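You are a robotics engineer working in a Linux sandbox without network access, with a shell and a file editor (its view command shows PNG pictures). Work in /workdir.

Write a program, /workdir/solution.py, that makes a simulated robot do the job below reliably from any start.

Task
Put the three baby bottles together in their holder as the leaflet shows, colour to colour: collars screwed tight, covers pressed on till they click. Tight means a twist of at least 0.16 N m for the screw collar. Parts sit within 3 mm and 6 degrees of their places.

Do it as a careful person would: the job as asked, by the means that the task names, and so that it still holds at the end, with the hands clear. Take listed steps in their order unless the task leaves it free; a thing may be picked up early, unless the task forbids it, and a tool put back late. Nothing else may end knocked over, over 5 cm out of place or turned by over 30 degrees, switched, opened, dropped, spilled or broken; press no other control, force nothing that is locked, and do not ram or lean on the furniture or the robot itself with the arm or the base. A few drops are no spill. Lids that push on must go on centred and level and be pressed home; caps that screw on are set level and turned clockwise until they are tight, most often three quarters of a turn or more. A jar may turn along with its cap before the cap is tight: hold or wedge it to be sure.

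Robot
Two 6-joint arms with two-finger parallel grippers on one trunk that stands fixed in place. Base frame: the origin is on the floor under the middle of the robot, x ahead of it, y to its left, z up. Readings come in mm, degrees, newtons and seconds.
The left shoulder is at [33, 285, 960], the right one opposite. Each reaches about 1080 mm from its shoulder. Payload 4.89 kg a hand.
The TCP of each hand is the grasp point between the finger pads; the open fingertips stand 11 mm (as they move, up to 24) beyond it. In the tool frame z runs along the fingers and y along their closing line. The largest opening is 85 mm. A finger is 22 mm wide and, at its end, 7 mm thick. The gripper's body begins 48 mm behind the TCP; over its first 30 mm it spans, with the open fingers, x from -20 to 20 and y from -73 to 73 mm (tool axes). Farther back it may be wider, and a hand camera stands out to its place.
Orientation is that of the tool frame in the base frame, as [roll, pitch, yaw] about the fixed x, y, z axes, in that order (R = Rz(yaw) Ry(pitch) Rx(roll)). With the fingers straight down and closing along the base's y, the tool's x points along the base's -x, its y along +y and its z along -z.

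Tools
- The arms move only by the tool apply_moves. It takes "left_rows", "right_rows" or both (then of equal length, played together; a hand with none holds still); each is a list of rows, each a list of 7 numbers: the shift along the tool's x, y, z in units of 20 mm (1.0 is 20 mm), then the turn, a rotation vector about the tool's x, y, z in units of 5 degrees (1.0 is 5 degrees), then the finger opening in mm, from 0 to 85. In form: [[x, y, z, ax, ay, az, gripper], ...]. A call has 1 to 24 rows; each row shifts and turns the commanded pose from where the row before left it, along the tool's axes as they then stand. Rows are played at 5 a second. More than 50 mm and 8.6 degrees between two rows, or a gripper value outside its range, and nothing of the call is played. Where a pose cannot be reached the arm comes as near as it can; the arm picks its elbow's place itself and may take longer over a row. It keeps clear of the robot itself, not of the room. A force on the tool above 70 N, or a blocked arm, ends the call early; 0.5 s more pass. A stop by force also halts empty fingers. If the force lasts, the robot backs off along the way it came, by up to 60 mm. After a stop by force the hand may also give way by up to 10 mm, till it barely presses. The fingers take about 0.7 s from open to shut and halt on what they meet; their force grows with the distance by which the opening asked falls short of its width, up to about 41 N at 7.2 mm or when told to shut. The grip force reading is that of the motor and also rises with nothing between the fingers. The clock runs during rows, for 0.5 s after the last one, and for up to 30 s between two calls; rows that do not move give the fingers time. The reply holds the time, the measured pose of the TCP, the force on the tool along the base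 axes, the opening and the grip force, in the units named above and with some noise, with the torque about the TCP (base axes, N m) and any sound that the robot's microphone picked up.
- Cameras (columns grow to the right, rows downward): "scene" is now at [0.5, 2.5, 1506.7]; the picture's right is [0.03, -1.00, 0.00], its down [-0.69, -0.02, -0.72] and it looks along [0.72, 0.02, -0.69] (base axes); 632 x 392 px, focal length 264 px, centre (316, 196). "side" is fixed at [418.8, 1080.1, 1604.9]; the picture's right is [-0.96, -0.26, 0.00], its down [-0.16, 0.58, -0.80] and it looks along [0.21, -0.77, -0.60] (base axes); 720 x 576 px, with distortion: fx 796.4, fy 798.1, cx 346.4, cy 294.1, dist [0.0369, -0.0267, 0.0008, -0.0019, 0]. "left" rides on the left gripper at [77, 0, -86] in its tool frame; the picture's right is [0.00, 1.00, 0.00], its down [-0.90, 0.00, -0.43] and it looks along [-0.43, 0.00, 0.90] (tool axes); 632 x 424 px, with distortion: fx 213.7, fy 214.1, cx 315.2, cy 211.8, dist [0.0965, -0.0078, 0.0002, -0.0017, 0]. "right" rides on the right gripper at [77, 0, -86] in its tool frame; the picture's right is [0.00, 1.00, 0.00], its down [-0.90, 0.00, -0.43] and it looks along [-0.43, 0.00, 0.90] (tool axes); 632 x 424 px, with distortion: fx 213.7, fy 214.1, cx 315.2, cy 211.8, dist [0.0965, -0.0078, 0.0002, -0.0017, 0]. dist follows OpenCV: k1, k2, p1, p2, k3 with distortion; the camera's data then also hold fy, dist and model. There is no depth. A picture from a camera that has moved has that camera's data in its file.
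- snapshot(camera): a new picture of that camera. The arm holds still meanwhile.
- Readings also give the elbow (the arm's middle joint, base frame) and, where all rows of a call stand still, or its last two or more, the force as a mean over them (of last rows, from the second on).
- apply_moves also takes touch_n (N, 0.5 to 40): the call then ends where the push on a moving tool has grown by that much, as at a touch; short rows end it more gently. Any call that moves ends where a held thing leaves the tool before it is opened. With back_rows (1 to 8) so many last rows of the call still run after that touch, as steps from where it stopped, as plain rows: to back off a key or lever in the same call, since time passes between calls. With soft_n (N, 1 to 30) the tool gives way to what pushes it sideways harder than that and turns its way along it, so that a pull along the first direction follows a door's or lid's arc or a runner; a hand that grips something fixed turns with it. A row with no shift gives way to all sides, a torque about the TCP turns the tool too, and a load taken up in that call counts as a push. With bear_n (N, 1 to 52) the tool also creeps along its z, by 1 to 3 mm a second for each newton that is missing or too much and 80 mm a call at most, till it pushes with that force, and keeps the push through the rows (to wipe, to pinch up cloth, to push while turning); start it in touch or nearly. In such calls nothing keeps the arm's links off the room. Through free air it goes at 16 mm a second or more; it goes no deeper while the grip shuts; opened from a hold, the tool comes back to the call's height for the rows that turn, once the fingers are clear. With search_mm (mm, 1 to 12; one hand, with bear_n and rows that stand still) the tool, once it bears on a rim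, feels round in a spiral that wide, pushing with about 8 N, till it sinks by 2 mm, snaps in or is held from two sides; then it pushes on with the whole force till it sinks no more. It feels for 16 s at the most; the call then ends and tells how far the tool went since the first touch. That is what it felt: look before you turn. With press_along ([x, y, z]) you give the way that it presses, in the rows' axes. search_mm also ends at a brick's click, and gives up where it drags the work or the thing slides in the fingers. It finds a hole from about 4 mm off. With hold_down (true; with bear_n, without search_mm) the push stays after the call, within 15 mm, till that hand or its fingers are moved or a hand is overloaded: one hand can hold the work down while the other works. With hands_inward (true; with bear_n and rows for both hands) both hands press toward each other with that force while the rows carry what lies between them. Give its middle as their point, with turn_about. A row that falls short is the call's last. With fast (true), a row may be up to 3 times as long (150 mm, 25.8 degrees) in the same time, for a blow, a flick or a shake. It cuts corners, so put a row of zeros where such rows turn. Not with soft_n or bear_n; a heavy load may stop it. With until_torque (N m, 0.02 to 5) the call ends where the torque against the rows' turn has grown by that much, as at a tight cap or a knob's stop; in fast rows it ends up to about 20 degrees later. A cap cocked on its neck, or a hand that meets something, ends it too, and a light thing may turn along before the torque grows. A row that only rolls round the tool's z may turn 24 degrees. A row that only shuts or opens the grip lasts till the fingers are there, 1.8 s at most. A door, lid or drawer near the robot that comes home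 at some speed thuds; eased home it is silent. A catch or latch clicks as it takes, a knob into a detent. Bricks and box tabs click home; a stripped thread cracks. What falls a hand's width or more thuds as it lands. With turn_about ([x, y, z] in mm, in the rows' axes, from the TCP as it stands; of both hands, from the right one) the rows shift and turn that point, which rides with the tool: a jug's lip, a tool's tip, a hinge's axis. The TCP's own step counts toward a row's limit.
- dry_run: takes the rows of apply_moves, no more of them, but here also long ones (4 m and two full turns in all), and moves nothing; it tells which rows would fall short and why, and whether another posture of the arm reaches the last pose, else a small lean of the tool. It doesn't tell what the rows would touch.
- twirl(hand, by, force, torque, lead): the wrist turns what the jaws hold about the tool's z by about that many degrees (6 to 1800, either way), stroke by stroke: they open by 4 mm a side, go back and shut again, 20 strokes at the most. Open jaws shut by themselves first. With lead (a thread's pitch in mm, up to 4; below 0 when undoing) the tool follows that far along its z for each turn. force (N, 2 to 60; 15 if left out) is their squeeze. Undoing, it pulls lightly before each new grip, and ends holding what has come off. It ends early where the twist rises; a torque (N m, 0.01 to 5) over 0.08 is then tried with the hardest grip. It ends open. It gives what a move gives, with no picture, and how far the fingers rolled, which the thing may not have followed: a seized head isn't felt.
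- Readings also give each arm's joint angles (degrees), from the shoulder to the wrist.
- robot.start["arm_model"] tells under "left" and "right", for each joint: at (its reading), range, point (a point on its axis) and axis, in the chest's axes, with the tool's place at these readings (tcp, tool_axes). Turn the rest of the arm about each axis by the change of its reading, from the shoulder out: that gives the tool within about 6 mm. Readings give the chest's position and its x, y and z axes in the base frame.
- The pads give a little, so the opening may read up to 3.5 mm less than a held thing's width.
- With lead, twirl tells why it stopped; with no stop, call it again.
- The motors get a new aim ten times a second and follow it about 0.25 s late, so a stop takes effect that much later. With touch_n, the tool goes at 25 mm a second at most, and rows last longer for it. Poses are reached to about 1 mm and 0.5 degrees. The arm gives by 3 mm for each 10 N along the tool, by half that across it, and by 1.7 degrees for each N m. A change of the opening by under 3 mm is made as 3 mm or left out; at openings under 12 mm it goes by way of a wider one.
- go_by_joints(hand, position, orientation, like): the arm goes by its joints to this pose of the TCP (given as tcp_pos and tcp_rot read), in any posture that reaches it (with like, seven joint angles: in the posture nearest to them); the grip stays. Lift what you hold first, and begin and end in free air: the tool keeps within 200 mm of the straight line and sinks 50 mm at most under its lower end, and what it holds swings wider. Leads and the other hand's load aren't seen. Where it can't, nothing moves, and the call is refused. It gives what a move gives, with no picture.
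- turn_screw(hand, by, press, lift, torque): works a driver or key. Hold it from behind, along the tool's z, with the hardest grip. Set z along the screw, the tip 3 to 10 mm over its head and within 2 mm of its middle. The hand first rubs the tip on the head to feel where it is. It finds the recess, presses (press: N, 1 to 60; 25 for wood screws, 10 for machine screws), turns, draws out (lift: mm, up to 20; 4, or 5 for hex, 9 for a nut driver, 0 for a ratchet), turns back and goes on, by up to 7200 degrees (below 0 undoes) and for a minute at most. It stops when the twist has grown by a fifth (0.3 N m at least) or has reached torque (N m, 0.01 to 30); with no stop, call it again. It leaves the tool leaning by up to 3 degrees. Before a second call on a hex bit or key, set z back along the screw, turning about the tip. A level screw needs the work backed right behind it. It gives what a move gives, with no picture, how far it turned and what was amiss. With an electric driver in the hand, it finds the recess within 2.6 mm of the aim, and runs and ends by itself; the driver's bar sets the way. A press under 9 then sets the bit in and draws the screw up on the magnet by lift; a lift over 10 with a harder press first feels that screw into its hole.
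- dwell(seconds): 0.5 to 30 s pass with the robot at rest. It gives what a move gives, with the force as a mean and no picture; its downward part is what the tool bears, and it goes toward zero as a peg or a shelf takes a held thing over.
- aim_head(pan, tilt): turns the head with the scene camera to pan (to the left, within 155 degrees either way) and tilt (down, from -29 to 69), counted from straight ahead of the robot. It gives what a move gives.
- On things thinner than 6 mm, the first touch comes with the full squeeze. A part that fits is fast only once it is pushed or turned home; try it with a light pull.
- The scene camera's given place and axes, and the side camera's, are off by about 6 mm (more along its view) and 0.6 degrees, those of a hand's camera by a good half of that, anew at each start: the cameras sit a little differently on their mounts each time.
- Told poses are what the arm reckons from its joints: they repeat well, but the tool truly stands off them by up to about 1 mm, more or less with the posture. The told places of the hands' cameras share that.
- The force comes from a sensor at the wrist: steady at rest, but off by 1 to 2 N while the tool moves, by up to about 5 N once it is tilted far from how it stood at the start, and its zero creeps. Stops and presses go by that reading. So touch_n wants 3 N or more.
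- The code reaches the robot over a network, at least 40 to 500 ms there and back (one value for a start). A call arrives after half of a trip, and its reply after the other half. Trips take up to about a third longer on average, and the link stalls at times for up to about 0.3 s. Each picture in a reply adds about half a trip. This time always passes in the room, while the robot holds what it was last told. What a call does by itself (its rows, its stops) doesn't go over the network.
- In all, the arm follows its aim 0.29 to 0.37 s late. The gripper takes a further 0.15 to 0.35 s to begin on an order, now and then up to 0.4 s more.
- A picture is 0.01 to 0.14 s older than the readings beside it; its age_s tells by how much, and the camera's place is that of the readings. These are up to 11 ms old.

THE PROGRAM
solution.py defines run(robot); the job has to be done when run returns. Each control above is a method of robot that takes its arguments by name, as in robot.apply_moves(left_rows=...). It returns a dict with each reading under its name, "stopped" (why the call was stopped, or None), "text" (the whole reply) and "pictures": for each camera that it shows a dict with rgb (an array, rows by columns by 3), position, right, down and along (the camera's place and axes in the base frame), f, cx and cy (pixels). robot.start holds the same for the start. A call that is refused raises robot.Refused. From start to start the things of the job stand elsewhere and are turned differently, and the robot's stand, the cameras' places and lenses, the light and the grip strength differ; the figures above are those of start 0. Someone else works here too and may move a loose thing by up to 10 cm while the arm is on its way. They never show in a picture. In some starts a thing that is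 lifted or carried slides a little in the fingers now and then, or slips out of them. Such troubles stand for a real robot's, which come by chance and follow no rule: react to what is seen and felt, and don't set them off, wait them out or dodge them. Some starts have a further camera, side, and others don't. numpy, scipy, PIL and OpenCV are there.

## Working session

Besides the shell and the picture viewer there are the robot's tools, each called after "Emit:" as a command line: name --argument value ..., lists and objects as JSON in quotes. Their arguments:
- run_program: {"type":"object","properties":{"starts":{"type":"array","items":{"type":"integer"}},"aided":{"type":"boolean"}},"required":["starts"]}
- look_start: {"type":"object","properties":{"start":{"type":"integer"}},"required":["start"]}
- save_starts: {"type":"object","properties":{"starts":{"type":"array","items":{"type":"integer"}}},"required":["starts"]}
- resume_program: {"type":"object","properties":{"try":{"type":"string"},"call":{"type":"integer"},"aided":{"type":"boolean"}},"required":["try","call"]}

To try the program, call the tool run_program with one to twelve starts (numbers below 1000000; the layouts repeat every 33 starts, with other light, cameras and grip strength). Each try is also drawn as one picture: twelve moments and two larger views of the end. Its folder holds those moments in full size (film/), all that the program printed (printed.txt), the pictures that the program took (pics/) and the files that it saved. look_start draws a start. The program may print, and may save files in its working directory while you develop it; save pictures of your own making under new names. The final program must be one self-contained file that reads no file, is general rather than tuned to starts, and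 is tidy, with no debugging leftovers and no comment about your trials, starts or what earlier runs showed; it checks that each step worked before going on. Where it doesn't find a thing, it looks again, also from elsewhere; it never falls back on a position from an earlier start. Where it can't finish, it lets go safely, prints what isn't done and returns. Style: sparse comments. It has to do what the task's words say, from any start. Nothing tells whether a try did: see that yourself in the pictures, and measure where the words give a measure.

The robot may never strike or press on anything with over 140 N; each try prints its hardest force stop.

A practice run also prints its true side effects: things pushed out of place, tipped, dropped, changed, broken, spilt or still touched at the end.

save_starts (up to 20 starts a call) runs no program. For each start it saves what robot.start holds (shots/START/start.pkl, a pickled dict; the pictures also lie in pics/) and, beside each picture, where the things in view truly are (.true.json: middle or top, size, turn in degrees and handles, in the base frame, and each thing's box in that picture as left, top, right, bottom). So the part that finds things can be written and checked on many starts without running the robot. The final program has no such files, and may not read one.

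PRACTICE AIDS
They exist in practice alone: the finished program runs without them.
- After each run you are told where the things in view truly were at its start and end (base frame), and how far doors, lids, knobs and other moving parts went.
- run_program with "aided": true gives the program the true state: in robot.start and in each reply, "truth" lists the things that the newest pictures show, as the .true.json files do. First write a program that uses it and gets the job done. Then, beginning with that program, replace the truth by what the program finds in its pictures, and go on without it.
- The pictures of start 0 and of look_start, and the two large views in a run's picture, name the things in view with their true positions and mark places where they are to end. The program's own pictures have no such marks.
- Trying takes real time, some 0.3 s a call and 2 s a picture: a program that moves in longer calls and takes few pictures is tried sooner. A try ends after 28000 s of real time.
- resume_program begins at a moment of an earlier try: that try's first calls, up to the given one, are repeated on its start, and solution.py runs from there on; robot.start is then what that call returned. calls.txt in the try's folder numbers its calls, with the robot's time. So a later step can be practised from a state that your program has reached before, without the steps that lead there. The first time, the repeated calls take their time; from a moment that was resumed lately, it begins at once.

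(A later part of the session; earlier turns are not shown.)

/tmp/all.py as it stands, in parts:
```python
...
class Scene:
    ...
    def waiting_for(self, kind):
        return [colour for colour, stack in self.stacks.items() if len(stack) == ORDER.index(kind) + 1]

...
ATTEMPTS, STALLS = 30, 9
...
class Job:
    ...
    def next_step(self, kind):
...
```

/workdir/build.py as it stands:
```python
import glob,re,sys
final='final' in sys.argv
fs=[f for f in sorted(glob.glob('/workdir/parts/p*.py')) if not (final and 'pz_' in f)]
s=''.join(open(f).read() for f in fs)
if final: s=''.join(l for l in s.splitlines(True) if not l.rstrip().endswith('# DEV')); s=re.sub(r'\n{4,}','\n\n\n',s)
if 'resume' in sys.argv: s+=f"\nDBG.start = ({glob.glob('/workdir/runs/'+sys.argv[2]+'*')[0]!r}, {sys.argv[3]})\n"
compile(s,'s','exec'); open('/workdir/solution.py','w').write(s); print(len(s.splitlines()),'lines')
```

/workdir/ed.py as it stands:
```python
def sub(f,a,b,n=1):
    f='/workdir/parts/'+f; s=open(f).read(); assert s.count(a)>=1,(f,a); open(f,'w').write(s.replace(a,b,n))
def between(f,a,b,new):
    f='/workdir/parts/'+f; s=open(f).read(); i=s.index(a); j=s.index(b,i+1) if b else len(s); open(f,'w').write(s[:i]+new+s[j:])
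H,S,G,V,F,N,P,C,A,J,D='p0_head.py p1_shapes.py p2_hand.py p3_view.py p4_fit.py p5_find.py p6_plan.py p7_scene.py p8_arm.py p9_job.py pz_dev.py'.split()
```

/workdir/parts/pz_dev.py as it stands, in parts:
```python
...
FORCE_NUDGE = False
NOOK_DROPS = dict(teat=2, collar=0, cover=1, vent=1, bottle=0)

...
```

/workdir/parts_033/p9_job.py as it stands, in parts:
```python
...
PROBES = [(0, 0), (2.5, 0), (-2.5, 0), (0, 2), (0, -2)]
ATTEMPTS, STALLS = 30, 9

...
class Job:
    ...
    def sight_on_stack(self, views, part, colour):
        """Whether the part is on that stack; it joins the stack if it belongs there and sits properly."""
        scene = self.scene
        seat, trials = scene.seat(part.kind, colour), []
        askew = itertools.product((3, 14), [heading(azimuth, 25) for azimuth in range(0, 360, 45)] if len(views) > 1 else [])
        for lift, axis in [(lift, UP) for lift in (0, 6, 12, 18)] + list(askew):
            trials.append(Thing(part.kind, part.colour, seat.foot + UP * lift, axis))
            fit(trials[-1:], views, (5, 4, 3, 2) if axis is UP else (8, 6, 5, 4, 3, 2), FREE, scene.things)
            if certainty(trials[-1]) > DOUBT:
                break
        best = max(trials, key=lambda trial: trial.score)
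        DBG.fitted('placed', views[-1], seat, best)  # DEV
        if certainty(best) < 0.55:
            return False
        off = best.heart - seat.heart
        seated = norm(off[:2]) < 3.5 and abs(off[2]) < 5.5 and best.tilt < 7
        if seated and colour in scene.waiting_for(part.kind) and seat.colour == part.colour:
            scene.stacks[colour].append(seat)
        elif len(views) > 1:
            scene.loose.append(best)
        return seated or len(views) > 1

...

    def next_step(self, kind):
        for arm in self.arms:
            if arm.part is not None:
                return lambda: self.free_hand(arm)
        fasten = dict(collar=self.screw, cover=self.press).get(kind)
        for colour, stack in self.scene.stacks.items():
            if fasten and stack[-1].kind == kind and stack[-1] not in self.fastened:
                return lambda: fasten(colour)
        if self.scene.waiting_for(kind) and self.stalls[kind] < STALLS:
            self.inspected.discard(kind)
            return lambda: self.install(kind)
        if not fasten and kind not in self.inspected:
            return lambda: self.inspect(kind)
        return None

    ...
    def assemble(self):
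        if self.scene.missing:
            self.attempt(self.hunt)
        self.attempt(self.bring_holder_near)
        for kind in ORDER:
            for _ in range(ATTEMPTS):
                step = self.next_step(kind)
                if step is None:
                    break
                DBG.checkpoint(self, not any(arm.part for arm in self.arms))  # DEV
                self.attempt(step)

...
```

```bash
cd /workdir && cat > /tmp/e.py <<'EOF'
from ed import *
sub(J, """        seat, trials = scene.seat(part.kind, colour), []
""", """        if any(thing.kind == part.kind for thing in scene.stacks[colour]):
            return False
        seat, trials = scene.seat(part.kind, colour), []
""")
sub(J, """    def next_step(self, kind):
""", """    def next_step(self, kind, persevere):
""")
sub(J, "        if self.scene.waiting_for(kind) and self.stalls[kind] < STALLS:", "        if persevere and self.scene.waiting_for(kind) and self.stalls[kind] < STALLS:")
sub(J, """            for _ in range(ATTEMPTS):
                step = self.next_step(kind)
""", """            for count in range(ATTEMPTS + 6):
                step = self.next_step(kind, count < ATTEMPTS)
""")
sub(J, "ATTEMPTS, STALLS = 30, 9", "ATTEMPTS, STALLS = 36, 12")
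sub(D, "NOOK_DROPS = dict(teat=2, collar=0, cover=1, vent=1, bottle=0)", "NOOK_DROPS = None")
EOF
PYTHONPATH=/workdir python /tmp/e.py; grep -v " stack \|CHECK" runs/034_start105/trace.txt | cut -c1-170 | awk '$1>1717 && $1<1900' | grep -v "gripped\|at part\|holder"; grep -v " stack \|CHECK" runs/034_start106/trace.txt | grep "FORCED\|nudge\|MISHAP\|search\|aside" | cut -c1-140
```

```text
1717.4 c730    p170 placed beige teat s0.17/296 d [ 3.8  9.1 15.4] a22.8 err [-78.1  20.5  14.8] tilt 23/0
1717.4 c730    p170 placed beige teat s0.12/261 d [-0.8 -2.7 -0.7] a28.1 err [-45.6 -21.5 102.4] tilt 28/0
1717.4 c730 search 1 [<beige teat [634.6 214.9 770.9] t1 s1.02>]
1717.4 c730 nudge <beige teat [634.6 214.9 770.9] t1 s1.02> left 12 -63.96 [14.8 83.7  0. ] 35.00 802.64
1735.8 c733 dragged 0 [ 0.73 -0.24  0.16] None [-1.5 -0.5  0.1]
1738.0 c734 dragged 1 8.30 [-1.1 -0.5  0.6]
1744.1 c736 dragged [14.3 83.5 13.7] None [-1.9 -1.5  0.3] 8.30
1747.0 c737 dragged 3 [14.7 83.4 -3.6] stop11 touch [-1.  -1.3  1.3] 8.30
1769.2 c748    p174 placed beige teat s0.16/350 d [-5.  -0.9 21.7] a24.2 err [-90.7   9.8  20.9] tilt 24/0
1769.2 c748    p174 placed beige teat s0.13/266 d [ 0.8  0.5 -1.2] a31.7 err [  7.8  90.9 121.8] tilt 32/111
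1769.2 c748 search 1 [<beige teat [649.5 299.8 766.9] t1 s1.12>]
1769.2 c748 plan <beige teat [649.5 299.8 766.9] t1 s1.12> left 0 0.34 0.10 
1777.9 c751    p175 target beige teat s1.11/83 d [-0.4 -0.6  0.1] a0.9 err [ 1.1 -0.7 -0.9] tilt 0/0
1803.5 c763 FORCED NOOK DROP teat 811
1825.6 c774    p179 placed beige teat s0.99/212 d [ 1.5 -0.  -0.2] a0.3 err [ 1.4 -0.  -0.4] tilt 0/0
1825.6 c774 plan <beige teat [757.4 170.  875.6] t0 s0.99> left 0 0.10 0.15 
1829.0 c776    p180 target beige teat s1.02/62 d [-0.6 -0.3  0.1] a0.7 err [ 0.9 -0.3 -0.3] tilt 1/0
1841.4 c783    p181 hold beige teat s1.05/77 d [-0.1 -0.2  0.2] a0.4 err [ 0.4 -0.7  0. ] tilt 0/1
1853.1 c789 lowered [ 0.09  0.22 -0.67] stop19 touch [-0.8 -0.1  1.5] 28.10
1854.3 c790 pushed [ 0.09  0.22 -0.47] None [-0.3 -0.1  0.2] 28.10
1858.1 c792 caged [-0.   0.  -1.9] stop5 touch  [-0.7  0.1  0.4] 30.40
1861.4 c795    p182 placed beige teat s1.07/95 d [ 0.  -1.3  2. ] a0.7 err [ 0.2 -1.4  1.8] tilt 1/0
1861.4 c795 nudge <beige teat [583.  106.5 751.6] t112 s0.88> left 38 -99.63 [ 65.1 -54.6   0. ] 0.00 770.70
1882.5 c798 dragged 0 [ 0.15 -0.42  0.1 ] None [-0.2 -0.3 -0.3]
1884.2 c799 dragged 1 29.60 [-0.4  0.2 -0.4]
1885.3 c800    TEXT stop2 the held thing left the tool; the commanded pose is now the measured one
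1887.4 c801    TEXT stop4 the held thing left the tool; the commanded pose is now the measured one
1887.4 c801 dragged [ 19.3 -16.7  13.2] stop4 the held thing left the tool; the commanded pose is now the measured one [-0.6 -0.2 -0.2] 28.90
1890.7 c802 dragged 3 [ 20.1 -17.1  -0.1] stop12 touch [-0.6 -0.3  0.2] 28.90
 114.6 c46 plan aside <pink bottle [979.2 199.6 766.2] t90 s0.71> left 75 31.71 13.84 <pink bottle [674. 160. 792.] t0 s0.00>
 184.6 c78 search 1 [<pink bottle [673.6 158.5 791.6] t0 s0.62>]
 207.9 c88 MISHAP the bottle slipped out of the fingers
 228.3 c97 search 1 [<green bottle [877.2 165.4 791.2] t1 s0.58>]
 359.0 c164 plan aside <blue vent [983.8 -18.5 773. ] t128 s0.74> right -75 4.66 2.06 <blue vent [ 670.  -430.   753.7] t77 s0.00>
 435.0 c194 search 1 [<blue vent [ 665.3 -434.4  753.1] t77 s0.80>]
 471.5 c210 FORCED NOOK DROP vent 775
 488.8 c220 search 1 [<blue vent [734.2  64.3 794.5] t1 s0.52>]
 521.3 c233 FORCED NOOK DROP vent 775
 541.2 c243 search 1 [<blue vent [756.5  -4.  758.2] t87 s0.79>]
 563.2 c252 MISHAP the vent slipped out of the fingers
 583.0 c262 search 1 [<blue vent [740.  -13.8 757.8] t87 s0.59>]
 701.6 c319 FORCED NOOK DROP vent 775
 800.2 c367 search 1 [<blue vent [724.   75.  757.8] t87 s0.55>]
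 901.1 c414 FORCED NOOK DROP teat 823
 921.9 c424 search 1 [<beige teat [759.  123.  752.7] t113 s0.97>]
 961.8 c440 FORCED NOOK DROP teat 811
 979.6 c450 search 1 [<beige teat [798.4 110.1 753. ] t119 s0.93>]
1027.0 c473 nudge <beige teat [759.  123.  752.7] t113 s0.97> left 38 -99.53 [-65.1  54.6   0. ] 0.00 768.93
1084.0 c492 search 2 [<beige teat [695.  177.8 752.2] t114 s0.96> <beige teat [801.7 108.4 754.8] t125 s0.98>]
1084.0 c492 plan aside <beige teat [801.7 108.4 754.8] t125 s0.98> left 90 28.40 8.14 <beige teat [780.  428.  775.9] t32 s0.00>
1150.7 c520 search 1 [<beige teat [781.5 439.3 767.3] t1 s1.05>]
1150.7 c520 plan aside <beige teat [695.  177.8 752.2] t114 s0.96> right 90 24.10 19.24 <beige teat [ 780.  -150.   775.9] t32 s0.00>
1222.6 c551 search 1 [<beige teat [ 770.2 -139.7  767.6] t0 s1.08>]
1260.0 c567 FORCED NOOK DROP teat 799
1277.5 c577 search 1 [<beige teat [819.3  97.8 758.4] t142 s0.94>]
1277.5 c577 plan aside <beige teat [819.3  97.8 758.4] t142 s0.94> left 90 27.06 7.47 <beige teat [686.  160.  767.9] t32 s0.00>
1345.6 c605 search 1 [<beige teat [695.2 168.3 759.6] t3 s0.88>]
1376.5 c619 FORCED NOOK DROP teat 811
1393.5 c629 search 1 [<beige teat [806.5 125.2 752.6] t113 s0.92>]
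1446.2 c652 nudge <beige teat [806.5 125.2 752.6] t113 s0.92> left 38 -99.82 [-14.8  83.7   0. ] 0.00 768.79
1506.9 c673 search 1 [<beige teat [793.  208.2 752.3] t115 s0.91>]
1506.9 c673 plan aside <beige teat [793.  208.2 752.3] t115 s0.91> left 90 2.82 7.41 <beige teat [684.  160.  767.9] t32 s0.00>
1568.6 c702 search 1 [<beige teat [693.  168.3 759.6] t2 s0.91>]
1596.4 c717 FORCED NOOK DROP teat 811
1641.7 c740 FORCED NOOK DROP teat 823
1665.9 c752 search 1 [<beige teat [815.  170.3 752.9] t114 s0.98>]
1665.9 c752 plan aside <beige teat [815.  170.3 752.9] t114 s0.98> left 90 1.90 7.45 <beige teat [684.  160.  767.9] t32 s0.00>
1728.0 c778 search 1 [<beige teat [691.2 167.1 759.8] t3 s0.90>]
1808.5 c816 search 1 [<beige teat [819.9  72.  779.3] t41 s0.67>]
1872.2 c841 search hunt [] [<beige teat [819.9  72.  779.3] t41 s0.67>]
1872.2 c841 plan aside <beige teat [819.9  72.  779.3] t41 s0.67> left 0 9.16 0.51 <beige teat [670.  584.  760.8] t0 s0.00>
1960.1 c870 search 1 [<beige teat [669.2 582.9 760.1] t2 s0.82>]
2331.8 c1043 FORCED NOOK DROP cover 835
2348.1 c1053 search 1 [<green cover [765.3 -73.9 764.4] t165 s0.46>]
2399.0 c1078 search hunt [] [<green cover [766.  -73.2 765.6] t165 s0.46>]
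2399.0 c1078 plan aside <green cover [766.  -73.2 765.6] t165 s0.46> right -45 3.18 5.50 <green cover [ 732.  -262.   773.8] t91 s0.00>
2471.3 c1106 search 1 [<green cover [ 735.  -267.7  773.6] t103 s0.82>]
2562.9 c1149 FORCED NOOK DROP cover 823
2580.8 c1160 search 1 [<yellow cover [601.6 118.1 766.1] t99 s0.61>]
2580.8 c1160 plan aside <yellow cover [601.6 118.1 766.1] t99 s0.61> left -90 6.57 10.48 <yellow cover [788.  418.  780.3] t25 s0.00>
2641.9 c1188 search 1 [<yellow cover [788.1 432.1 770.5] t1 s0.79>]
2721.5 c1227 FORCED NOOK DROP cover 835
2737.6 c1237 search 1 [<pink cover [714.1 213.3 765.8] t105 s0.83>]
```

```bash
cd /workdir && python build.py && grep -n "^NOOK_DROPS\|^DROP_RATE\|^FORCE_NUDGE" solution.py; cat sm.py
```

```text
2248 lines
2162:DROP_RATE = None
2163:FORCE_NUDGE = False
2164:NOOK_DROPS = None
import sys,glob,re
for d in sorted(glob.glob(f'/workdir/runs/{sys.argv[1]}_start*'),key=lambda d:int(d.split('start')[1])):
    try: T=open(d+'/trace.txt').read().split('\n')
    except FileNotFoundError: print(d,'no trace'); continue
    print('==',d.split('/')[-1],T[-2][:50])
    out=[]
    for l in T:
        if re.search('FORCED|MISHAP|CRASH|search|aside|drag|thud|crack|nudge|touching|dragged',l):
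            k=re.sub(r'^ *[\d.]+ c\d+ +','',l)[:110]
            if out and out[-1][1]==k: out[-1][2]+=1
            else: out.append([' '.join(l.split()[:2]),k,1])
    for a,k,n in out[:int(sys.argv[2]) if len(sys.argv)>2 else 10]: print('  ',a,k,f'x{n}' if n>1 else '')
```

Emit:
run_program --starts '[108,109,110,111,112,113]' --aided true

```text
start 108: the program ran to its end; ended at 932 s after 455 calls; force stops 0; side effects: none; picture: runs/035_start108/film.png
truly, at the start (base frame, mm): bottle holder middle [667.0, 64.0, 755.0], turned 171.0 degrees; feeding bottle middle [565.0, 399.0, 799.0], turned 172.0 degrees; vent tube middle [848.0, -88.0, 753.0], turned 5.0 degrees; rubber teat middle [681.0, -121.0, 768.0], turned -124.0 degrees; feeding bottle middle [811.0, 213.0, 766.0], turned 14.0 degrees; vent tube middle [485.0, -187.0, 782.0], turned -122.0 degrees; rubber teat middle [669.0, -362.0, 765.0], turned 96.0 degrees; feeding bottle middle [651.0, 420.0, 799.0], turned -9.0 degrees; vent tube middle [829.0, -206.0, 782.0], turned 30.0 degrees; rubber teat middle [603.0, -238.0, 768.0], turned -5.0 degrees; screw collar middle [770.0, -340.0, 758.0], turned -143.0 degrees; teat cover middle [690.0, 291.0, 771.0], turned 179.0 degrees; screw collar middle [559.0, -84.0, 756.0], turned -135.0 degrees; teat cover middle [655.0, 494.0, 771.0], turned -74.0 degrees; screw collar middle [495.0, -308.0, 755.0], turned -7.0 degrees; teat cover middle [521.0, 511.0, 769.0], turned -25.0 degrees
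truly, at the end (base frame, mm): bottle holder middle [667.0, 66.0, 755.0], turned 171.0 degrees; feeding bottle middle [752.0, 53.0, 803.0], turned 135.0 degrees; vent tube middle [583.0, 80.0, 828.0], turned 21.0 degrees; rubber teat middle [667.0, 67.0, 876.0], turned -140.0 degrees; feeding bottle middle [667.0, 66.0, 803.0], turned -67.0 degrees; vent tube middle [668.0, 67.0, 828.0], turned -74.0 degrees; rubber teat middle [752.0, 53.0, 876.0], turned 71.0 degrees; feeding bottle middle [582.0, 80.0, 803.0], turned -25.0 degrees; vent tube middle [752.0, 53.0, 828.0], turned 3.0 degrees; rubber teat middle [583.0, 80.0, 876.0], turned 25.0 degrees; screw collar middle [752.0, 53.0, 854.0], turned 13.0 degrees; teat cover middle [752.0, 53.0, 880.0], turned 178.0 degrees; screw collar middle [667.0, 66.0, 854.0], turned 44.0 degrees; teat cover middle [667.0, 66.0, 880.0], turned -103.0 degrees; screw collar middle [582.0, 80.0, 854.0], turned -114.0 degrees; teat cover middle [582.0, 80.0, 880.0], turned -139.0 degrees
Note: a bottle has been moved.
The three bottles are assembled.

start 109: the program ran to its end; ended at 862 s after 443 calls; force stops 0; side effects: none; picture: runs/035_start109/film.png
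truly, at the start (base frame, mm): bottle holder middle [728.0, 20.0, 755.0], turned 141.0 degrees; feeding bottle middle [751.0, 352.0, 799.0], turned 48.0 degrees; vent tube middle [820.0, -184.0, 794.0], turned -90.0 degrees; rubber teat middle [692.0, -132.0, 766.0], turned 123.0 degrees; feeding bottle middle [849.0, 227.0, 799.0], turned 180.0 degrees; vent tube middle [759.0, -264.0, 761.0], turned -138.0 degrees; rubber teat middle [697.0, -418.0, 764.0], turned 152.0 degrees; feeding bottle middle [580.0, 410.0, 799.0], turned 172.0 degrees; vent tube middle [820.0, -406.0, 782.0], turned 176.0 degrees; rubber teat middle [874.0, -253.0, 768.0], turned -85.0 degrees; screw collar middle [543.0, -324.0, 755.0], turned 120.0 degrees; teat cover middle [572.0, 205.0, 771.0], turned -122.0 degrees; screw collar middle [593.0, -171.0, 758.0], turned 14.0 degrees; teat cover middle [602.0, 303.0, 771.0], turned -15.0 degrees; screw collar middle [625.0, -301.0, 758.0], turned 12.0 degrees; teat cover middle [673.0, 445.0, 769.0], turned 76.0 degrees
truly, at the end (base frame, mm): bottle holder middle [729.0, 21.0, 755.0], turned 141.0 degrees; feeding bottle middle [796.0, -33.0, 803.0], turned -16.0 degrees; vent tube middle [730.0, 21.0, 828.0], turned -86.0 degrees; rubber teat middle [796.0, -33.0, 876.0], turned 102.0 degrees; feeding bottle middle [730.0, 21.0, 803.0], turned 150.0 degrees; vent tube middle [796.0, -34.0, 828.0], turned 118.0 degrees; rubber teat middle [730.0, 21.0, 876.0], turned -136.0 degrees; feeding bottle middle [663.0, 75.0, 803.0], turned 143.0 degrees; vent tube middle [663.0, 76.0, 828.0], turned 159.0 degrees; rubber teat middle [663.0, 75.0, 876.0], turned -98.0 degrees; screw collar middle [796.0, -33.0, 854.0], turned -51.0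 degrees; teat cover middle [796.0, -33.0, 880.0], turned -131.0 degrees; screw collar middle [730.0, 21.0, 854.0], turned -121.0 degrees; teat cover middle [730.0, 21.0, 880.0], turned 0.0 degrees; screw collar middle [663.0, 75.0, 854.0], turned -123.0 degrees; teat cover middle [663.0, 75.0, 880.0], turned -3.0 degrees
The three bottles are assembled.

start 110: the program ran to its end; ended at 1077 s after 556 calls; force stops 0; side effects: none; picture: runs/035_start110/film.png
truly, at the start (base frame, mm): bottle holder middle [653.0, -25.0, 755.0], turned -18.0 degrees; feeding bottle middle [782.0, 294.0, 799.0], turned 98.0 degrees; vent tube middle [735.0, -212.0, 761.0], turned 103.0 degrees; rubber teat middle [666.0, -192.0, 768.0], turned -73.0 degrees; feeding bottle middle [705.0, 193.0, 799.0], turned -23.0 degrees; vent tube middle [576.0, -478.0, 782.0], turned 48.0 degrees; rubber teat middle [493.0, -320.0, 765.0], turned 136.0 degrees; feeding bottle middle [698.0, 398.0, 799.0], turned 28.0 degrees; vent tube middle [834.0, -424.0, 757.0], turned -137.0 degrees; rubber teat middle [601.0, -292.0, 768.0], turned -47.0 degrees; screw collar middle [491.0, -416.0, 755.0], turned -120.0 degrees; teat cover middle [553.0, 216.0, 771.0], turned -143.0 degrees; screw collar middle [568.0, -180.0, 756.0], turned 170.0 degrees; teat cover middle [665.0, 300.0, 771.0], turned 162.0 degrees; screw collar middle [600.0, -382.0, 758.0], turned -154.0 degrees; teat cover middle [579.0, 307.0, 771.0], turned 163.0 degrees
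truly, at the end (base frame, mm): bottle holder middle [653.0, -24.0, 755.0], turned -18.0 degrees; feeding bottle middle [572.0, 2.0, 803.0], turned 60.0 degrees; vent tube middle [735.0, -50.0, 828.0], turned -179.0 degrees; rubber teat middle [653.0, -24.0, 876.0], turned -76.0 degrees; feeding bottle middle [654.0, -25.0, 803.0], turned -21.0 degrees; vent tube middle [653.0, -24.0, 828.0], turned 112.0 degrees; rubber teat middle [735.0, -50.0, 876.0], turned -146.0 degrees; feeding bottle middle [735.0, -50.0, 803.0], turned -46.0 degrees; vent tube middle [571.0, 2.0, 828.0], turned -157.0 degrees; rubber teat middle [571.0, 2.0, 876.0], turned -56.0 degrees; screw collar middle [572.0, 2.0, 854.0], turned 124.0 degrees; teat cover middle [572.0, 2.0, 880.0], turned -173.0 degrees; screw collar middle [654.0, -25.0, 854.0], turned -40.0 degrees; teat cover middle [654.0, -25.0, 880.0], turned 117.0 degrees; screw collar middle [735.0, -50.0, 854.0], turned -4.0 degrees; teat cover middle [735.0, -50.0, 880.0], turned 93.0 degrees
Note: the vent slipped out of the fingers.
Note: the vent slipped out of the fingers.
The three bottles are assembled.

start 111: the program ran to its end; ended at 919 s after 465 calls; force stops 0; side effects: none; picture: runs/035_start111/film.png
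truly, at the start (base frame, mm): bottle holder middle [728.0, 113.0, 755.0], turned -6.0 degrees; feeding bottle middle [668.0, 453.0, 799.0], turned 76.0 degrees; vent tube middle [840.0, -80.0, 782.0], turned 175.0 degrees; rubber teat middle [682.0, -126.0, 768.0], turned -25.0 degrees; feeding bottle middle [560.0, 196.0, 766.0], turned -21.0 degrees; vent tube middle [596.0, -295.0, 761.0], turned -178.0 degrees; rubber teat middle [657.0, -323.0, 768.0], turned -75.0 degrees; feeding bottle middle [803.0, 595.0, 766.0], turned -179.0 degrees; vent tube middle [760.0, -212.0, 794.0], turned -24.0 degrees; rubber teat middle [810.0, -283.0, 768.0], turned -118.0 degrees; screw collar middle [512.0, -311.0, 758.0], turned -21.0 degrees; teat cover middle [541.0, 285.0, 771.0], turned 37.0 degrees; screw collar middle [502.0, -90.0, 754.0], turned -158.0 degrees; teat cover middle [624.0, 324.0, 771.0], turned 86.0 degrees; screw collar middle [507.0, -217.0, 758.0], turned 84.0 degrees; teat cover middle [556.0, 482.0, 771.0], turned 141.0 degrees
truly, at the end (base frame, mm): bottle holder middle [728.0, 115.0, 755.0], turned -5.0 degrees; feeding bottle middle [643.0, 123.0, 803.0], turned 17.0 degrees; vent tube middle [728.0, 116.0, 828.0], turned 121.0 degrees; rubber teat middle [814.0, 108.0, 876.0], turned -33.0 degrees; feeding bottle middle [729.0, 116.0, 803.0], turned -41.0 degrees; vent tube middle [814.0, 107.0, 828.0], turned 98.0 degrees; rubber teat middle [728.0, 116.0, 876.0], turned -51.0 degrees; feeding bottle middle [814.0, 108.0, 803.0], turned -7.0 degrees; vent tube middle [644.0, 123.0, 828.0], turned 31.0 degrees; rubber teat middle [644.0, 123.0, 876.0], turned -51.0 degrees; screw collar middle [643.0, 123.0, 854.0], turned -113.0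 degrees; teat cover middle [643.0, 123.0, 880.0], turned 40.0 degrees; screw collar middle [729.0, 116.0, 854.0], turned -31.0 degrees; teat cover middle [729.0, 116.0, 880.0], turned 86.0 degrees; screw collar middle [814.0, 108.0, 854.0], turned -122.0 degrees; teat cover middle [814.0, 108.0, 880.0], turned 51.0 degrees
The three bottles are assembled.

start 112: the program ran to its end; ended at 1015 s after 478 calls; force stops 0; side effects: none; picture: runs/035_start112/film.png
truly, at the start (base frame, mm): bottle holder middle [760.0, 55.0, 755.0], turned 30.0 degrees; feeding bottle middle [639.0, 457.0, 799.0], turned 174.0 degrees; vent tube middle [781.0, -179.0, 761.0], turned 131.0 degrees; rubber teat middle [689.0, -128.0, 765.0], turned 99.0 degrees; feeding bottle middle [840.0, 527.0, 766.0], turned -175.0 degrees; vent tube middle [887.0, -251.0, 782.0], turned 40.0 degrees; rubber teat middle [541.0, -397.0, 764.0], turned 110.0 degrees; feeding bottle middle [771.0, 450.0, 799.0], turned -2.0 degrees; vent tube middle [789.0, -285.0, 761.0], turned -160.0 degrees; rubber teat middle [534.0, -236.0, 764.0], turned 54.0 degrees; screw collar middle [689.0, -198.0, 758.0], turned 88.0 degrees; teat cover middle [582.0, 216.0, 771.0], turned 22.0 degrees; screw collar middle [593.0, -133.0, 756.0], turned -76.0 degrees; teat cover middle [845.0, 337.0, 771.0], turned 43.0 degrees; screw collar middle [628.0, -342.0, 758.0], turned 61.0 degrees; teat cover middle [713.0, 350.0, 771.0], turned -39.0 degrees
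truly, at the end (base frame, mm): bottle holder middle [761.0, 54.0, 755.0], turned 29.0 degrees; feeding bottle middle [686.0, 11.0, 803.0], turned 152.0 degrees; vent tube middle [761.0, 53.0, 828.0], turned 45.0 degrees; rubber teat middle [686.0, 11.0, 876.0], turned 79.0 degrees; feeding bottle middle [761.0, 54.0, 803.0], turned 75.0 degrees; vent tube middle [686.0, 11.0, 828.0], turned 43.0 degrees; rubber teat middle [761.0, 53.0, 876.0], turned 130.0 degrees; feeding bottle middle [836.0, 95.0, 803.0], turned -61.0 degrees; vent tube middle [836.0, 95.0, 828.0], turned 67.0 degrees; rubber teat middle [836.0, 95.0, 876.0], turned 38.0 degrees; screw collar middle [686.0, 11.0, 854.0], turned -66.0 degrees; teat cover middle [686.0, 11.0, 880.0], turned -18.0 degrees; screw collar middle [761.0, 54.0, 854.0], turned 118.0 degrees; teat cover middle [761.0, 54.0, 880.0], turned 44.0 degrees; screw collar middle [836.0, 95.0, 854.0], turned -84.0 degrees; teat cover middle [836.0, 95.0, 880.0], turned -25.0 degrees
The three bottles are assembled.

start 113: the program ran to its end; ended at 910 s after 485 calls; force stops 0; side effects: none; picture: runs/035_start113/film.png
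truly, at the start (base frame, mm): bottle holder middle [701.0, 30.0, 755.0], turned -159.0 degrees; feeding bottle middle [779.0, 368.0, 799.0], turned 130.0 degrees; vent tube middle [732.0, -161.0, 760.0], turned -48.0 degrees; rubber teat middle [658.0, -141.0, 768.0], turned 170.0 degrees; feeding bottle middle [870.0, 377.0, 799.0], turned -65.0 degrees; vent tube middle [663.0, -385.0, 756.0], turned 17.0 degrees; rubber teat middle [688.0, -252.0, 768.0], turned -173.0 degrees; feeding bottle middle [571.0, 315.0, 799.0], turned -70.0 degrees; vent tube middle [826.0, -410.0, 782.0], turned 65.0 degrees; rubber teat middle [756.0, -346.0, 768.0], turned 20.0 degrees; screw collar middle [547.0, -377.0, 756.0], turned -136.0 degrees; teat cover middle [555.0, 192.0, 767.0], turned 16.0 degrees; screw collar middle [567.0, -182.0, 758.0], turned 167.0 degrees; teat cover middle [805.0, 458.0, 771.0], turned 74.0 degrees; screw collar middle [586.0, -276.0, 758.0], turned -176.0 degrees; teat cover middle [784.0, 281.0, 771.0], turned -46.0 degrees
truly, at the end (base frame, mm): bottle holder middle [703.0, 30.0, 755.0], turned -159.0 degrees; feeding bottle middle [783.0, 62.0, 803.0], turned 37.0 degrees; vent tube middle [705.0, 30.0, 828.0], turned -143.0 degrees; rubber teat middle [704.0, 30.0, 876.0], turned 144.0 degrees; feeding bottle middle [704.0, 30.0, 803.0], turned -100.0 degrees; vent tube middle [783.0, 62.0, 828.0], turned 100.0 degrees; rubber teat middle [783.0, 62.0, 876.0], turned -161.0 degrees; feeding bottle middle [624.0, -1.0, 803.0], turned -87.0 degrees; vent tube middle [623.0, -2.0, 828.0], turned 71.0 degrees; rubber teat middle [623.0, -1.0, 876.0], turned 80.0 degrees; screw collar middle [783.0, 62.0, 854.0], turned 29.0 degrees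; teat cover middle [783.0, 62.0, 880.0], turned 66.0 degrees; screw collar middle [704.0, 30.0, 854.0], turned -61.0 degrees; teat cover middle [704.0, 30.0, 880.0], turned 59.0 degrees; screw collar middle [624.0, -1.0, 854.0], turned 45.0 degrees; teat cover middle [624.0, -1.0, 880.0], turned -76.0 degrees
The three bottles are assembled.
```

```bash
cd /workdir; python sm.py 035 8; df -h /workdir | tail -1
```

```text
== 035_start108  932.2 c455 END real 679.52 cpu 65.10
   175.1 c77 search 1 [<green bottle [559.5 314.7 799.3] t0 s0.71>] 
   175.1 c77 MISHAP a bottle has been moved 
== 035_start109  862.0 c443 END real 631.73 cpu 58.45
== 035_start110 1076.8 c556 END real 760.57 cpu 106.53
   178.4 c87 plan aside <blue vent [ 735.6 -212.6  760.6] t77 s0.70> right -90 1.15 1.29 <blue vent [690.   84.  753.7] t77 
   247.0 c114 search 1 [<blue vent [688.8  84.8 752.6] t77 s0.72>] 
   275.5 c126 MISHAP the vent slipped out of the fingers 
   296.6 c136 search 1 [<blue vent [715.1  91.1 753. ] t77 s0.68>] 
   337.0 c157 plan aside <blue vent [ 834.8 -424.6  757. ] t70 s0.82> right 75 0.91 1.07 <blue vent [780.   72.  753.7] t77  
   407.4 c187 search 1 [<blue vent [780.3  70.7 753.3] t77 s0.77>] 
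   434.6 c199 MISHAP the vent slipped out of the fingers 
   452.0 c209 search 1 [<blue vent [843.6  18.8 752. ] t77 s0.67>] 
== 035_start111  918.8 c465 END real 656.21 cpu 63.13
== 035_start112 1015.3 c478 END real 735.01 cpu 84.38
   209.7 c93 plan aside <blue vent [ 780.8 -179.   760.5] t77 s0.67> right -90 1.73 1.71 <blue vent [616.  118.  753.7] t77 
   284.9 c122 search 1 [<blue vent [614.9 117.1 752.6] t77 s0.70>] 
== 035_start113  910.1 c485 END real 698.94 cpu 63.02
/dev/vda        252G   11G   71G  13% /
```

Emit:
run_program --starts '[114,115,116,117,118,119]' --aided true

```text
start 114: the program ran to its end; ended at 934 s after 480 calls; force stops 0; side effects: none; picture: runs/036_start114/film.png
truly, at the start (base frame, mm): bottle holder middle [710.0, 47.0, 755.0], turned -69.0 degrees; feeding bottle middle [885.0, 279.0, 799.0], turned 18.0 degrees; vent tube middle [851.0, -141.0, 757.0], turned -49.0 degrees; rubber teat middle [768.0, -132.0, 766.0], turned 14.0 degrees; feeding bottle middle [629.0, 247.0, 799.0], turned 126.0 degrees; vent tube middle [653.0, -366.0, 761.0], turned 164.0 degrees; rubber teat middle [904.0, -215.0, 768.0], turned -100.0 degrees; feeding bottle middle [833.0, 535.0, 766.0], turned 1.0 degrees; vent tube middle [842.0, -382.0, 756.0], turned 8.0 degrees; rubber teat middle [726.0, -202.0, 768.0], turned -166.0 degrees; screw collar middle [934.0, -374.0, 756.0], turned 115.0 degrees; teat cover middle [590.0, 363.0, 767.0], turned 137.0 degrees; screw collar middle [602.0, -154.0, 755.0], turned 97.0 degrees; teat cover middle [769.0, 342.0, 771.0], turned -46.0 degrees; screw collar middle [582.0, -364.0, 754.0], turned -142.0 degrees; teat cover middle [688.0, 386.0, 771.0], turned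 103.0 degrees
truly, at the end (base frame, mm): bottle holder middle [708.0, 45.0, 755.0], turned -70.0 degrees; feeding bottle middle [678.0, 126.0, 803.0], turned -29.0 degrees; vent tube middle [708.0, 45.0, 828.0], turned 35.0 degrees; rubber teat middle [708.0, 45.0, 876.0], turned -84.0 degrees; feeding bottle middle [709.0, 45.0, 803.0], turned -5.0 degrees; vent tube middle [738.0, -36.0, 828.0], turned 31.0 degrees; rubber teat middle [738.0, -36.0, 876.0], turned -138.0 degrees; feeding bottle middle [738.0, -36.0, 803.0], turned -154.0 degrees; vent tube middle [679.0, 126.0, 828.0], turned 152.0 degrees; rubber teat middle [679.0, 126.0, 876.0], turned 177.0 degrees; screw collar middle [678.0, 126.0, 854.0], turned -16.0 degrees; teat cover middle [678.0, 126.0, 880.0], turned 110.0 degrees; screw collar middle [709.0, 45.0, 854.0], turned 167.0 degrees; teat cover middle [709.0, 45.0, 880.0], turned -61.0 degrees; screw collar middle [738.0, -36.0, 854.0], turned 2.0 degrees; teat cover middle [738.0, -36.0, 880.0], turned 43.0 degrees
Note: the fingers missed the teat.
The three bottles are assembled.

start 115: the program ran to its end; ended at 957 s after 444 calls; force stops 0; side effects: none; picture: runs/036_start115/film.png
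truly, at the start (base frame, mm): bottle holder middle [697.0, 37.0, 755.0], turned 7.0 degrees; feeding bottle middle [673.0, 248.0, 799.0], turned 177.0 degrees; vent tube middle [734.0, -233.0, 761.0], turned 164.0 degrees; rubber teat middle [634.0, -195.0, 768.0], turned 21.0 degrees; feeding bottle middle [508.0, 240.0, 799.0], turned 162.0 degrees; vent tube middle [841.0, -320.0, 782.0], turned -20.0 degrees; rubber teat middle [732.0, -321.0, 768.0], turned 53.0 degrees; feeding bottle middle [761.0, 380.0, 799.0], turned -36.0 degrees; vent tube middle [807.0, -268.0, 756.0], turned 105.0 degrees; rubber teat middle [846.0, -396.0, 764.0], turned -67.0 degrees; screw collar middle [580.0, -435.0, 758.0], turned 30.0 degrees; teat cover middle [562.0, 148.0, 771.0], turned 168.0 degrees; screw collar middle [560.0, -202.0, 758.0], turned -23.0 degrees; teat cover middle [658.0, 408.0, 769.0], turned 54.0 degrees; screw collar middle [763.0, -470.0, 754.0], turned -175.0 degrees; teat cover middle [751.0, 273.0, 771.0], turned -25.0 degrees
truly, at the end (base frame, mm): bottle holder middle [697.0, 37.0, 755.0], turned 7.0 degrees; feeding bottle middle [612.0, 28.0, 803.0], turned 129.0 degrees; vent tube middle [698.0, 37.0, 828.0], turned 92.0 degrees; rubber teat middle [613.0, 27.0, 876.0], turned 19.0 degrees; feeding bottle middle [698.0, 38.0, 803.0], turned 160.0 degrees; vent tube middle [783.0, 48.0, 828.0], turned -32.0 degrees; rubber teat middle [783.0, 48.0, 876.0], turned 63.0 degrees; feeding bottle middle [783.0, 48.0, 803.0], turned -55.0 degrees; vent tube middle [612.0, 28.0, 828.0], turned -117.0 degrees; rubber teat middle [698.0, 37.0, 876.0], turned -29.0 degrees; screw collar middle [612.0, 28.0, 854.0], turned -125.0 degrees;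 teat cover middle [612.0, 28.0, 880.0], turned 169.0 degrees; screw collar middle [698.0, 38.0, 854.0], turned -158.0 degrees; teat cover middle [698.0, 38.0, 880.0], turned 22.0 degrees; screw collar middle [783.0, 48.0, 854.0], turned 66.0 degrees; teat cover middle [783.0, 48.0, 880.0], turned -40.0 degrees
The three bottles are assembled.

start 116: the program ran to its end; ended at 1003 s after 452 calls; force stops 0; side effects: none; picture: runs/036_start116/film.png
truly, at the start (base frame, mm): bottle holder middle [756.0, 119.0, 755.0], turned 36.0 degrees; feeding bottle middle [804.0, 488.0, 799.0], turned -82.0 degrees; vent tube middle [812.0, -16.0, 756.0], turned 25.0 degrees; rubber teat middle [579.0, -45.0, 768.0], turned -139.0 degrees; feeding bottle middle [660.0, 268.0, 766.0], turned 166.0 degrees; vent tube middle [902.0, -223.0, 782.0], turned 90.0 degrees; rubber teat middle [802.0, -192.0, 768.0], turned 57.0 degrees; feeding bottle middle [694.0, 478.0, 799.0], turned 8.0 degrees; vent tube middle [622.0, -114.0, 761.0], turned -4.0 degrees; rubber teat middle [534.0, -296.0, 760.0], turned 131.0 degrees; screw collar middle [592.0, -197.0, 758.0], turned -75.0 degrees; teat cover middle [855.0, 294.0, 767.0], turned -179.0 degrees; screw collar middle [891.0, -67.0, 755.0], turned -149.0 degrees; teat cover middle [590.0, 489.0, 771.0], turned -4.0 degrees; screw collar middle [712.0, -317.0, 755.0], turned -72.0 degrees; teat cover middle [704.0, 565.0, 771.0], turned -11.0 degrees
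truly, at the end (base frame, mm): bottle holder middle [756.0, 116.0, 755.0], turned 35.0 degrees; feeding bottle middle [686.0, 67.0, 803.0], turned -104.0 degrees; vent tube middle [686.0, 67.0, 828.0], turned -11.0 degrees; rubber teat middle [686.0, 67.0, 876.0], turned -135.0 degrees; feeding bottle middle [757.0, 116.0, 803.0], turned -175.0 degrees; vent tube middle [828.0, 165.0, 828.0], turned 110.0 degrees; rubber teat middle [757.0, 117.0, 876.0], turned 31.0 degrees; feeding bottle middle [827.0, 166.0, 803.0], turned -21.0 degrees; vent tube middle [758.0, 117.0, 828.0], turned 61.0 degrees; rubber teat middle [827.0, 165.0, 876.0], turned -167.0 degrees; screw collar middle [686.0, 67.0, 854.0], turned 76.0 degrees; teat cover middle [686.0, 67.0, 880.0], turned 134.0 degrees; screw collar middle [757.0, 116.0, 854.0], turned 40.0 degrees; teat cover middle [757.0, 116.0, 880.0], turned -4.0 degrees; screw collar middle [827.0, 166.0, 854.0], turned -129.0 degrees; teat cover middle [827.0, 166.0, 880.0], turned -11.0 degrees
The three bottles are assembled.

start 117: the program ran to its end; ended at 1197 s after 550 calls; force stops 0; side effects: none; picture: runs/036_start117/film.png
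truly, at the start (base frame, mm): bottle holder middle [816.0, 91.0, 755.0], turned -14.0 degrees; feeding bottle middle [816.0, 426.0, 799.0], turned -55.0 degrees; vent tube middle [838.0, -61.0, 756.0], turned -141.0 degrees; rubber teat middle [739.0, -82.0, 768.0], turned -101.0 degrees; feeding bottle middle [922.0, 280.0, 799.0], turned 0.0 degrees; vent tube middle [911.0, -258.0, 782.0], turned -79.0 degrees; rubber teat middle [843.0, -237.0, 768.0], turned -119.0 degrees; feeding bottle middle [899.0, 575.0, 766.0], turned -4.0 degrees; vent tube middle [908.0, -168.0, 782.0], turned 34.0 degrees; rubber teat middle [666.0, -379.0, 760.0], turned -64.0 degrees; screw collar middle [738.0, -202.0, 758.0], turned -78.0 degrees; teat cover middle [665.0, 299.0, 771.0], turned 107.0 degrees; screw collar middle [632.0, -78.0, 758.0], turned -47.0 degrees; teat cover middle [638.0, 380.0, 771.0], turned 64.0 degrees; screw collar middle [810.0, -369.0, 750.0], turned 96.0 degrees; teat cover middle [740.0, 522.0, 768.0], turned -32.0 degrees
truly, at the end (base frame, mm): bottle holder middle [792.0, 111.0, 755.0], turned -15.0 degrees; feeding bottle middle [710.0, 133.0, 803.0], turned -66.0 degrees; vent tube middle [876.0, 88.0, 828.0], turned 131.0 degrees; rubber teat middle [876.0, 88.0, 876.0], turned -94.0 degrees; feeding bottle middle [793.0, 111.0, 803.0], turned 79.0 degrees; vent tube middle [710.0, 133.0, 828.0], turned -73.0 degrees; rubber teat middle [793.0, 110.0, 876.0], turned -160.0 degrees; feeding bottle middle [876.0, 89.0, 803.0], turned -82.0 degrees; vent tube middle [794.0, 111.0, 828.0], turned 51.0 degrees; rubber teat middle [710.0, 133.0, 876.0], turned -72.0 degrees; screw collar middle [710.0, 133.0, 854.0], turned 83.0 degrees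; teat cover middle [710.0, 133.0, 880.0], turned 92.0 degrees; screw collar middle [793.0, 110.0, 854.0], turned 104.0 degrees; teat cover middle [793.0, 110.0, 880.0], turned 34.0 degrees; screw collar middle [876.0, 89.0, 854.0], turned -55.0 degrees; teat cover middle [876.0, 89.0, 880.0], turned -110.0 degrees
Note: the bottle slipped out of the fingers.
Note: the collar slipped out of the fingers.
The three bottles are assembled.

start 118: the program ran to its end; ended at 960 s after 498 calls; force stops 0; side effects: none; picture: runs/036_start118/film.png
truly, at the start (base frame, mm): bottle holder middle [634.0, 2.0, 755.0], turned 34.0 degrees; feeding bottle middle [516.0, 326.0, 799.0], turned -162.0 degrees; vent tube middle [807.0, -136.0, 782.0], turned -42.0 degrees; rubber teat middle [737.0, -153.0, 768.0], turned 14.0 degrees; feeding bottle middle [780.0, 259.0, 799.0], turned 173.0 degrees; vent tube middle [828.0, -284.0, 757.0], turned -88.0 degrees; rubber teat middle [721.0, -283.0, 768.0], turned 101.0 degrees; feeding bottle middle [699.0, 437.0, 799.0], turned -13.0 degrees; vent tube middle [643.0, -421.0, 782.0], turned 20.0 degrees; rubber teat middle [614.0, -316.0, 768.0], turned 37.0 degrees; screw collar middle [504.0, -423.0, 754.0], turned -7.0 degrees; teat cover middle [617.0, 214.0, 771.0], turned -67.0 degrees; screw collar middle [660.0, -156.0, 758.0], turned 60.0 degrees; teat cover middle [662.0, 332.0, 771.0], turned 83.0 degrees; screw collar middle [508.0, -313.0, 758.0], turned 71.0 degrees; teat cover middle [794.0, 411.0, 771.0], turned -120.0 degrees
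truly, at the end (base frame, mm): bottle holder middle [635.0, 3.0, 755.0], turned 34.0 degrees; feeding bottle middle [564.0, -44.0, 803.0], turned 132.0 degrees; vent tube middle [708.0, 50.0, 828.0], turned -27.0 degrees; rubber teat middle [636.0, 4.0, 876.0], turned -6.0 degrees; feeding bottle middle [636.0, 4.0, 803.0], turned 115.0 degrees; vent tube middle [564.0, -44.0, 828.0], turned -9.0 degrees; rubber teat middle [708.0, 50.0, 876.0], turned 103.0 degrees; feeding bottle middle [707.0, 50.0, 803.0], turned -85.0 degrees; vent tube middle [637.0, 4.0, 828.0], turned 67.0 degrees; rubber teat middle [564.0, -44.0, 876.0], turned 79.0 degrees; screw collar middle [564.0, -44.0, 854.0], turned -151.0 degrees; teat cover middle [564.0, -44.0, 880.0], turned -121.0 degrees; screw collar middle [636.0, 4.0, 854.0], turned -133.0 degrees; teat cover middle [636.0, 4.0, 880.0], turned 37.0 degrees; screw collar middle [707.0, 50.0, 854.0], turned -153.0 degrees; teat cover middle [707.0, 50.0, 880.0], turned -39.0 degrees
Note: the vent slipped out of the fingers.
Note: the cover slipped out of the fingers.
The three bottles are assembled.

start 119: the program ran to its end; ended at 999 s after 471 calls; force stops 0; side effects: none; picture: runs/036_start119/film.png
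truly, at the start (base frame, mm): bottle holder middle [803.0, 81.0, 755.0], turned 174.0 degrees; feeding bottle middle [762.0, 414.0, 799.0], turned 6.0 degrees; vent tube middle [820.0, -93.0, 761.0], turned -151.0 degrees; rubber teat middle [743.0, -63.0, 768.0], turned 106.0 degrees; feeding bottle middle [907.0, 304.0, 799.0], turned -1.0 degrees; vent tube middle [597.0, -199.0, 782.0], turned -41.0 degrees; rubber teat middle [898.0, -171.0, 768.0], turned 42.0 degrees; feeding bottle middle [721.0, 490.0, 799.0], turned -81.0 degrees; vent tube middle [794.0, -190.0, 761.0], turned 122.0 degrees; rubber teat middle [733.0, -174.0, 768.0], turned -75.0 degrees; screw collar middle [889.0, -322.0, 754.0], turned -24.0 degrees; teat cover middle [722.0, 325.0, 771.0], turned 12.0 degrees; screw collar middle [592.0, -62.0, 755.0], turned 77.0 degrees; teat cover middle [895.0, 426.0, 771.0], turned -105.0 degrees; screw collar middle [653.0, -323.0, 754.0], turned 38.0 degrees; teat cover middle [659.0, 580.0, 767.0], turned 71.0 degrees
truly, at the end (base frame, mm): bottle holder middle [793.0, 95.0, 755.0], turned 174.0 degrees; feeding bottle middle [879.0, 85.0, 803.0], turned -26.0 degrees; vent tube middle [878.0, 84.0, 828.0], turned -150.0 degrees; rubber teat middle [793.0, 94.0, 876.0], turned 102.0 degrees; feeding bottle middle [793.0, 94.0, 803.0], turned -4.0 degrees; vent tube middle [793.0, 94.0, 828.0], turned 0.0 degrees; feeding bottle middle [708.0, 104.0, 803.0], turned -157.0 degrees; vent tube middle [707.0, 104.0, 828.0], turned 166.0 degrees; rubber teat middle [878.0, 85.0, 876.0], turned -62.0 degrees; screw collar middle [879.0, 85.0, 854.0], turned 156.0 degrees; teat cover middle [879.0, 85.0, 880.0], turned -11.0 degrees; screw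 collar middle [793.0, 94.0, 854.0], turned -59.0 degrees; teat cover middle [793.0, 94.0, 880.0], turned -166.0 degrees; screw collar middle [708.0, 104.0, 854.0], turned 171.0 degrees; teat cover middle [708.0, 104.0, 880.0], turned -17.0 degrees
The three bottles are assembled.
```

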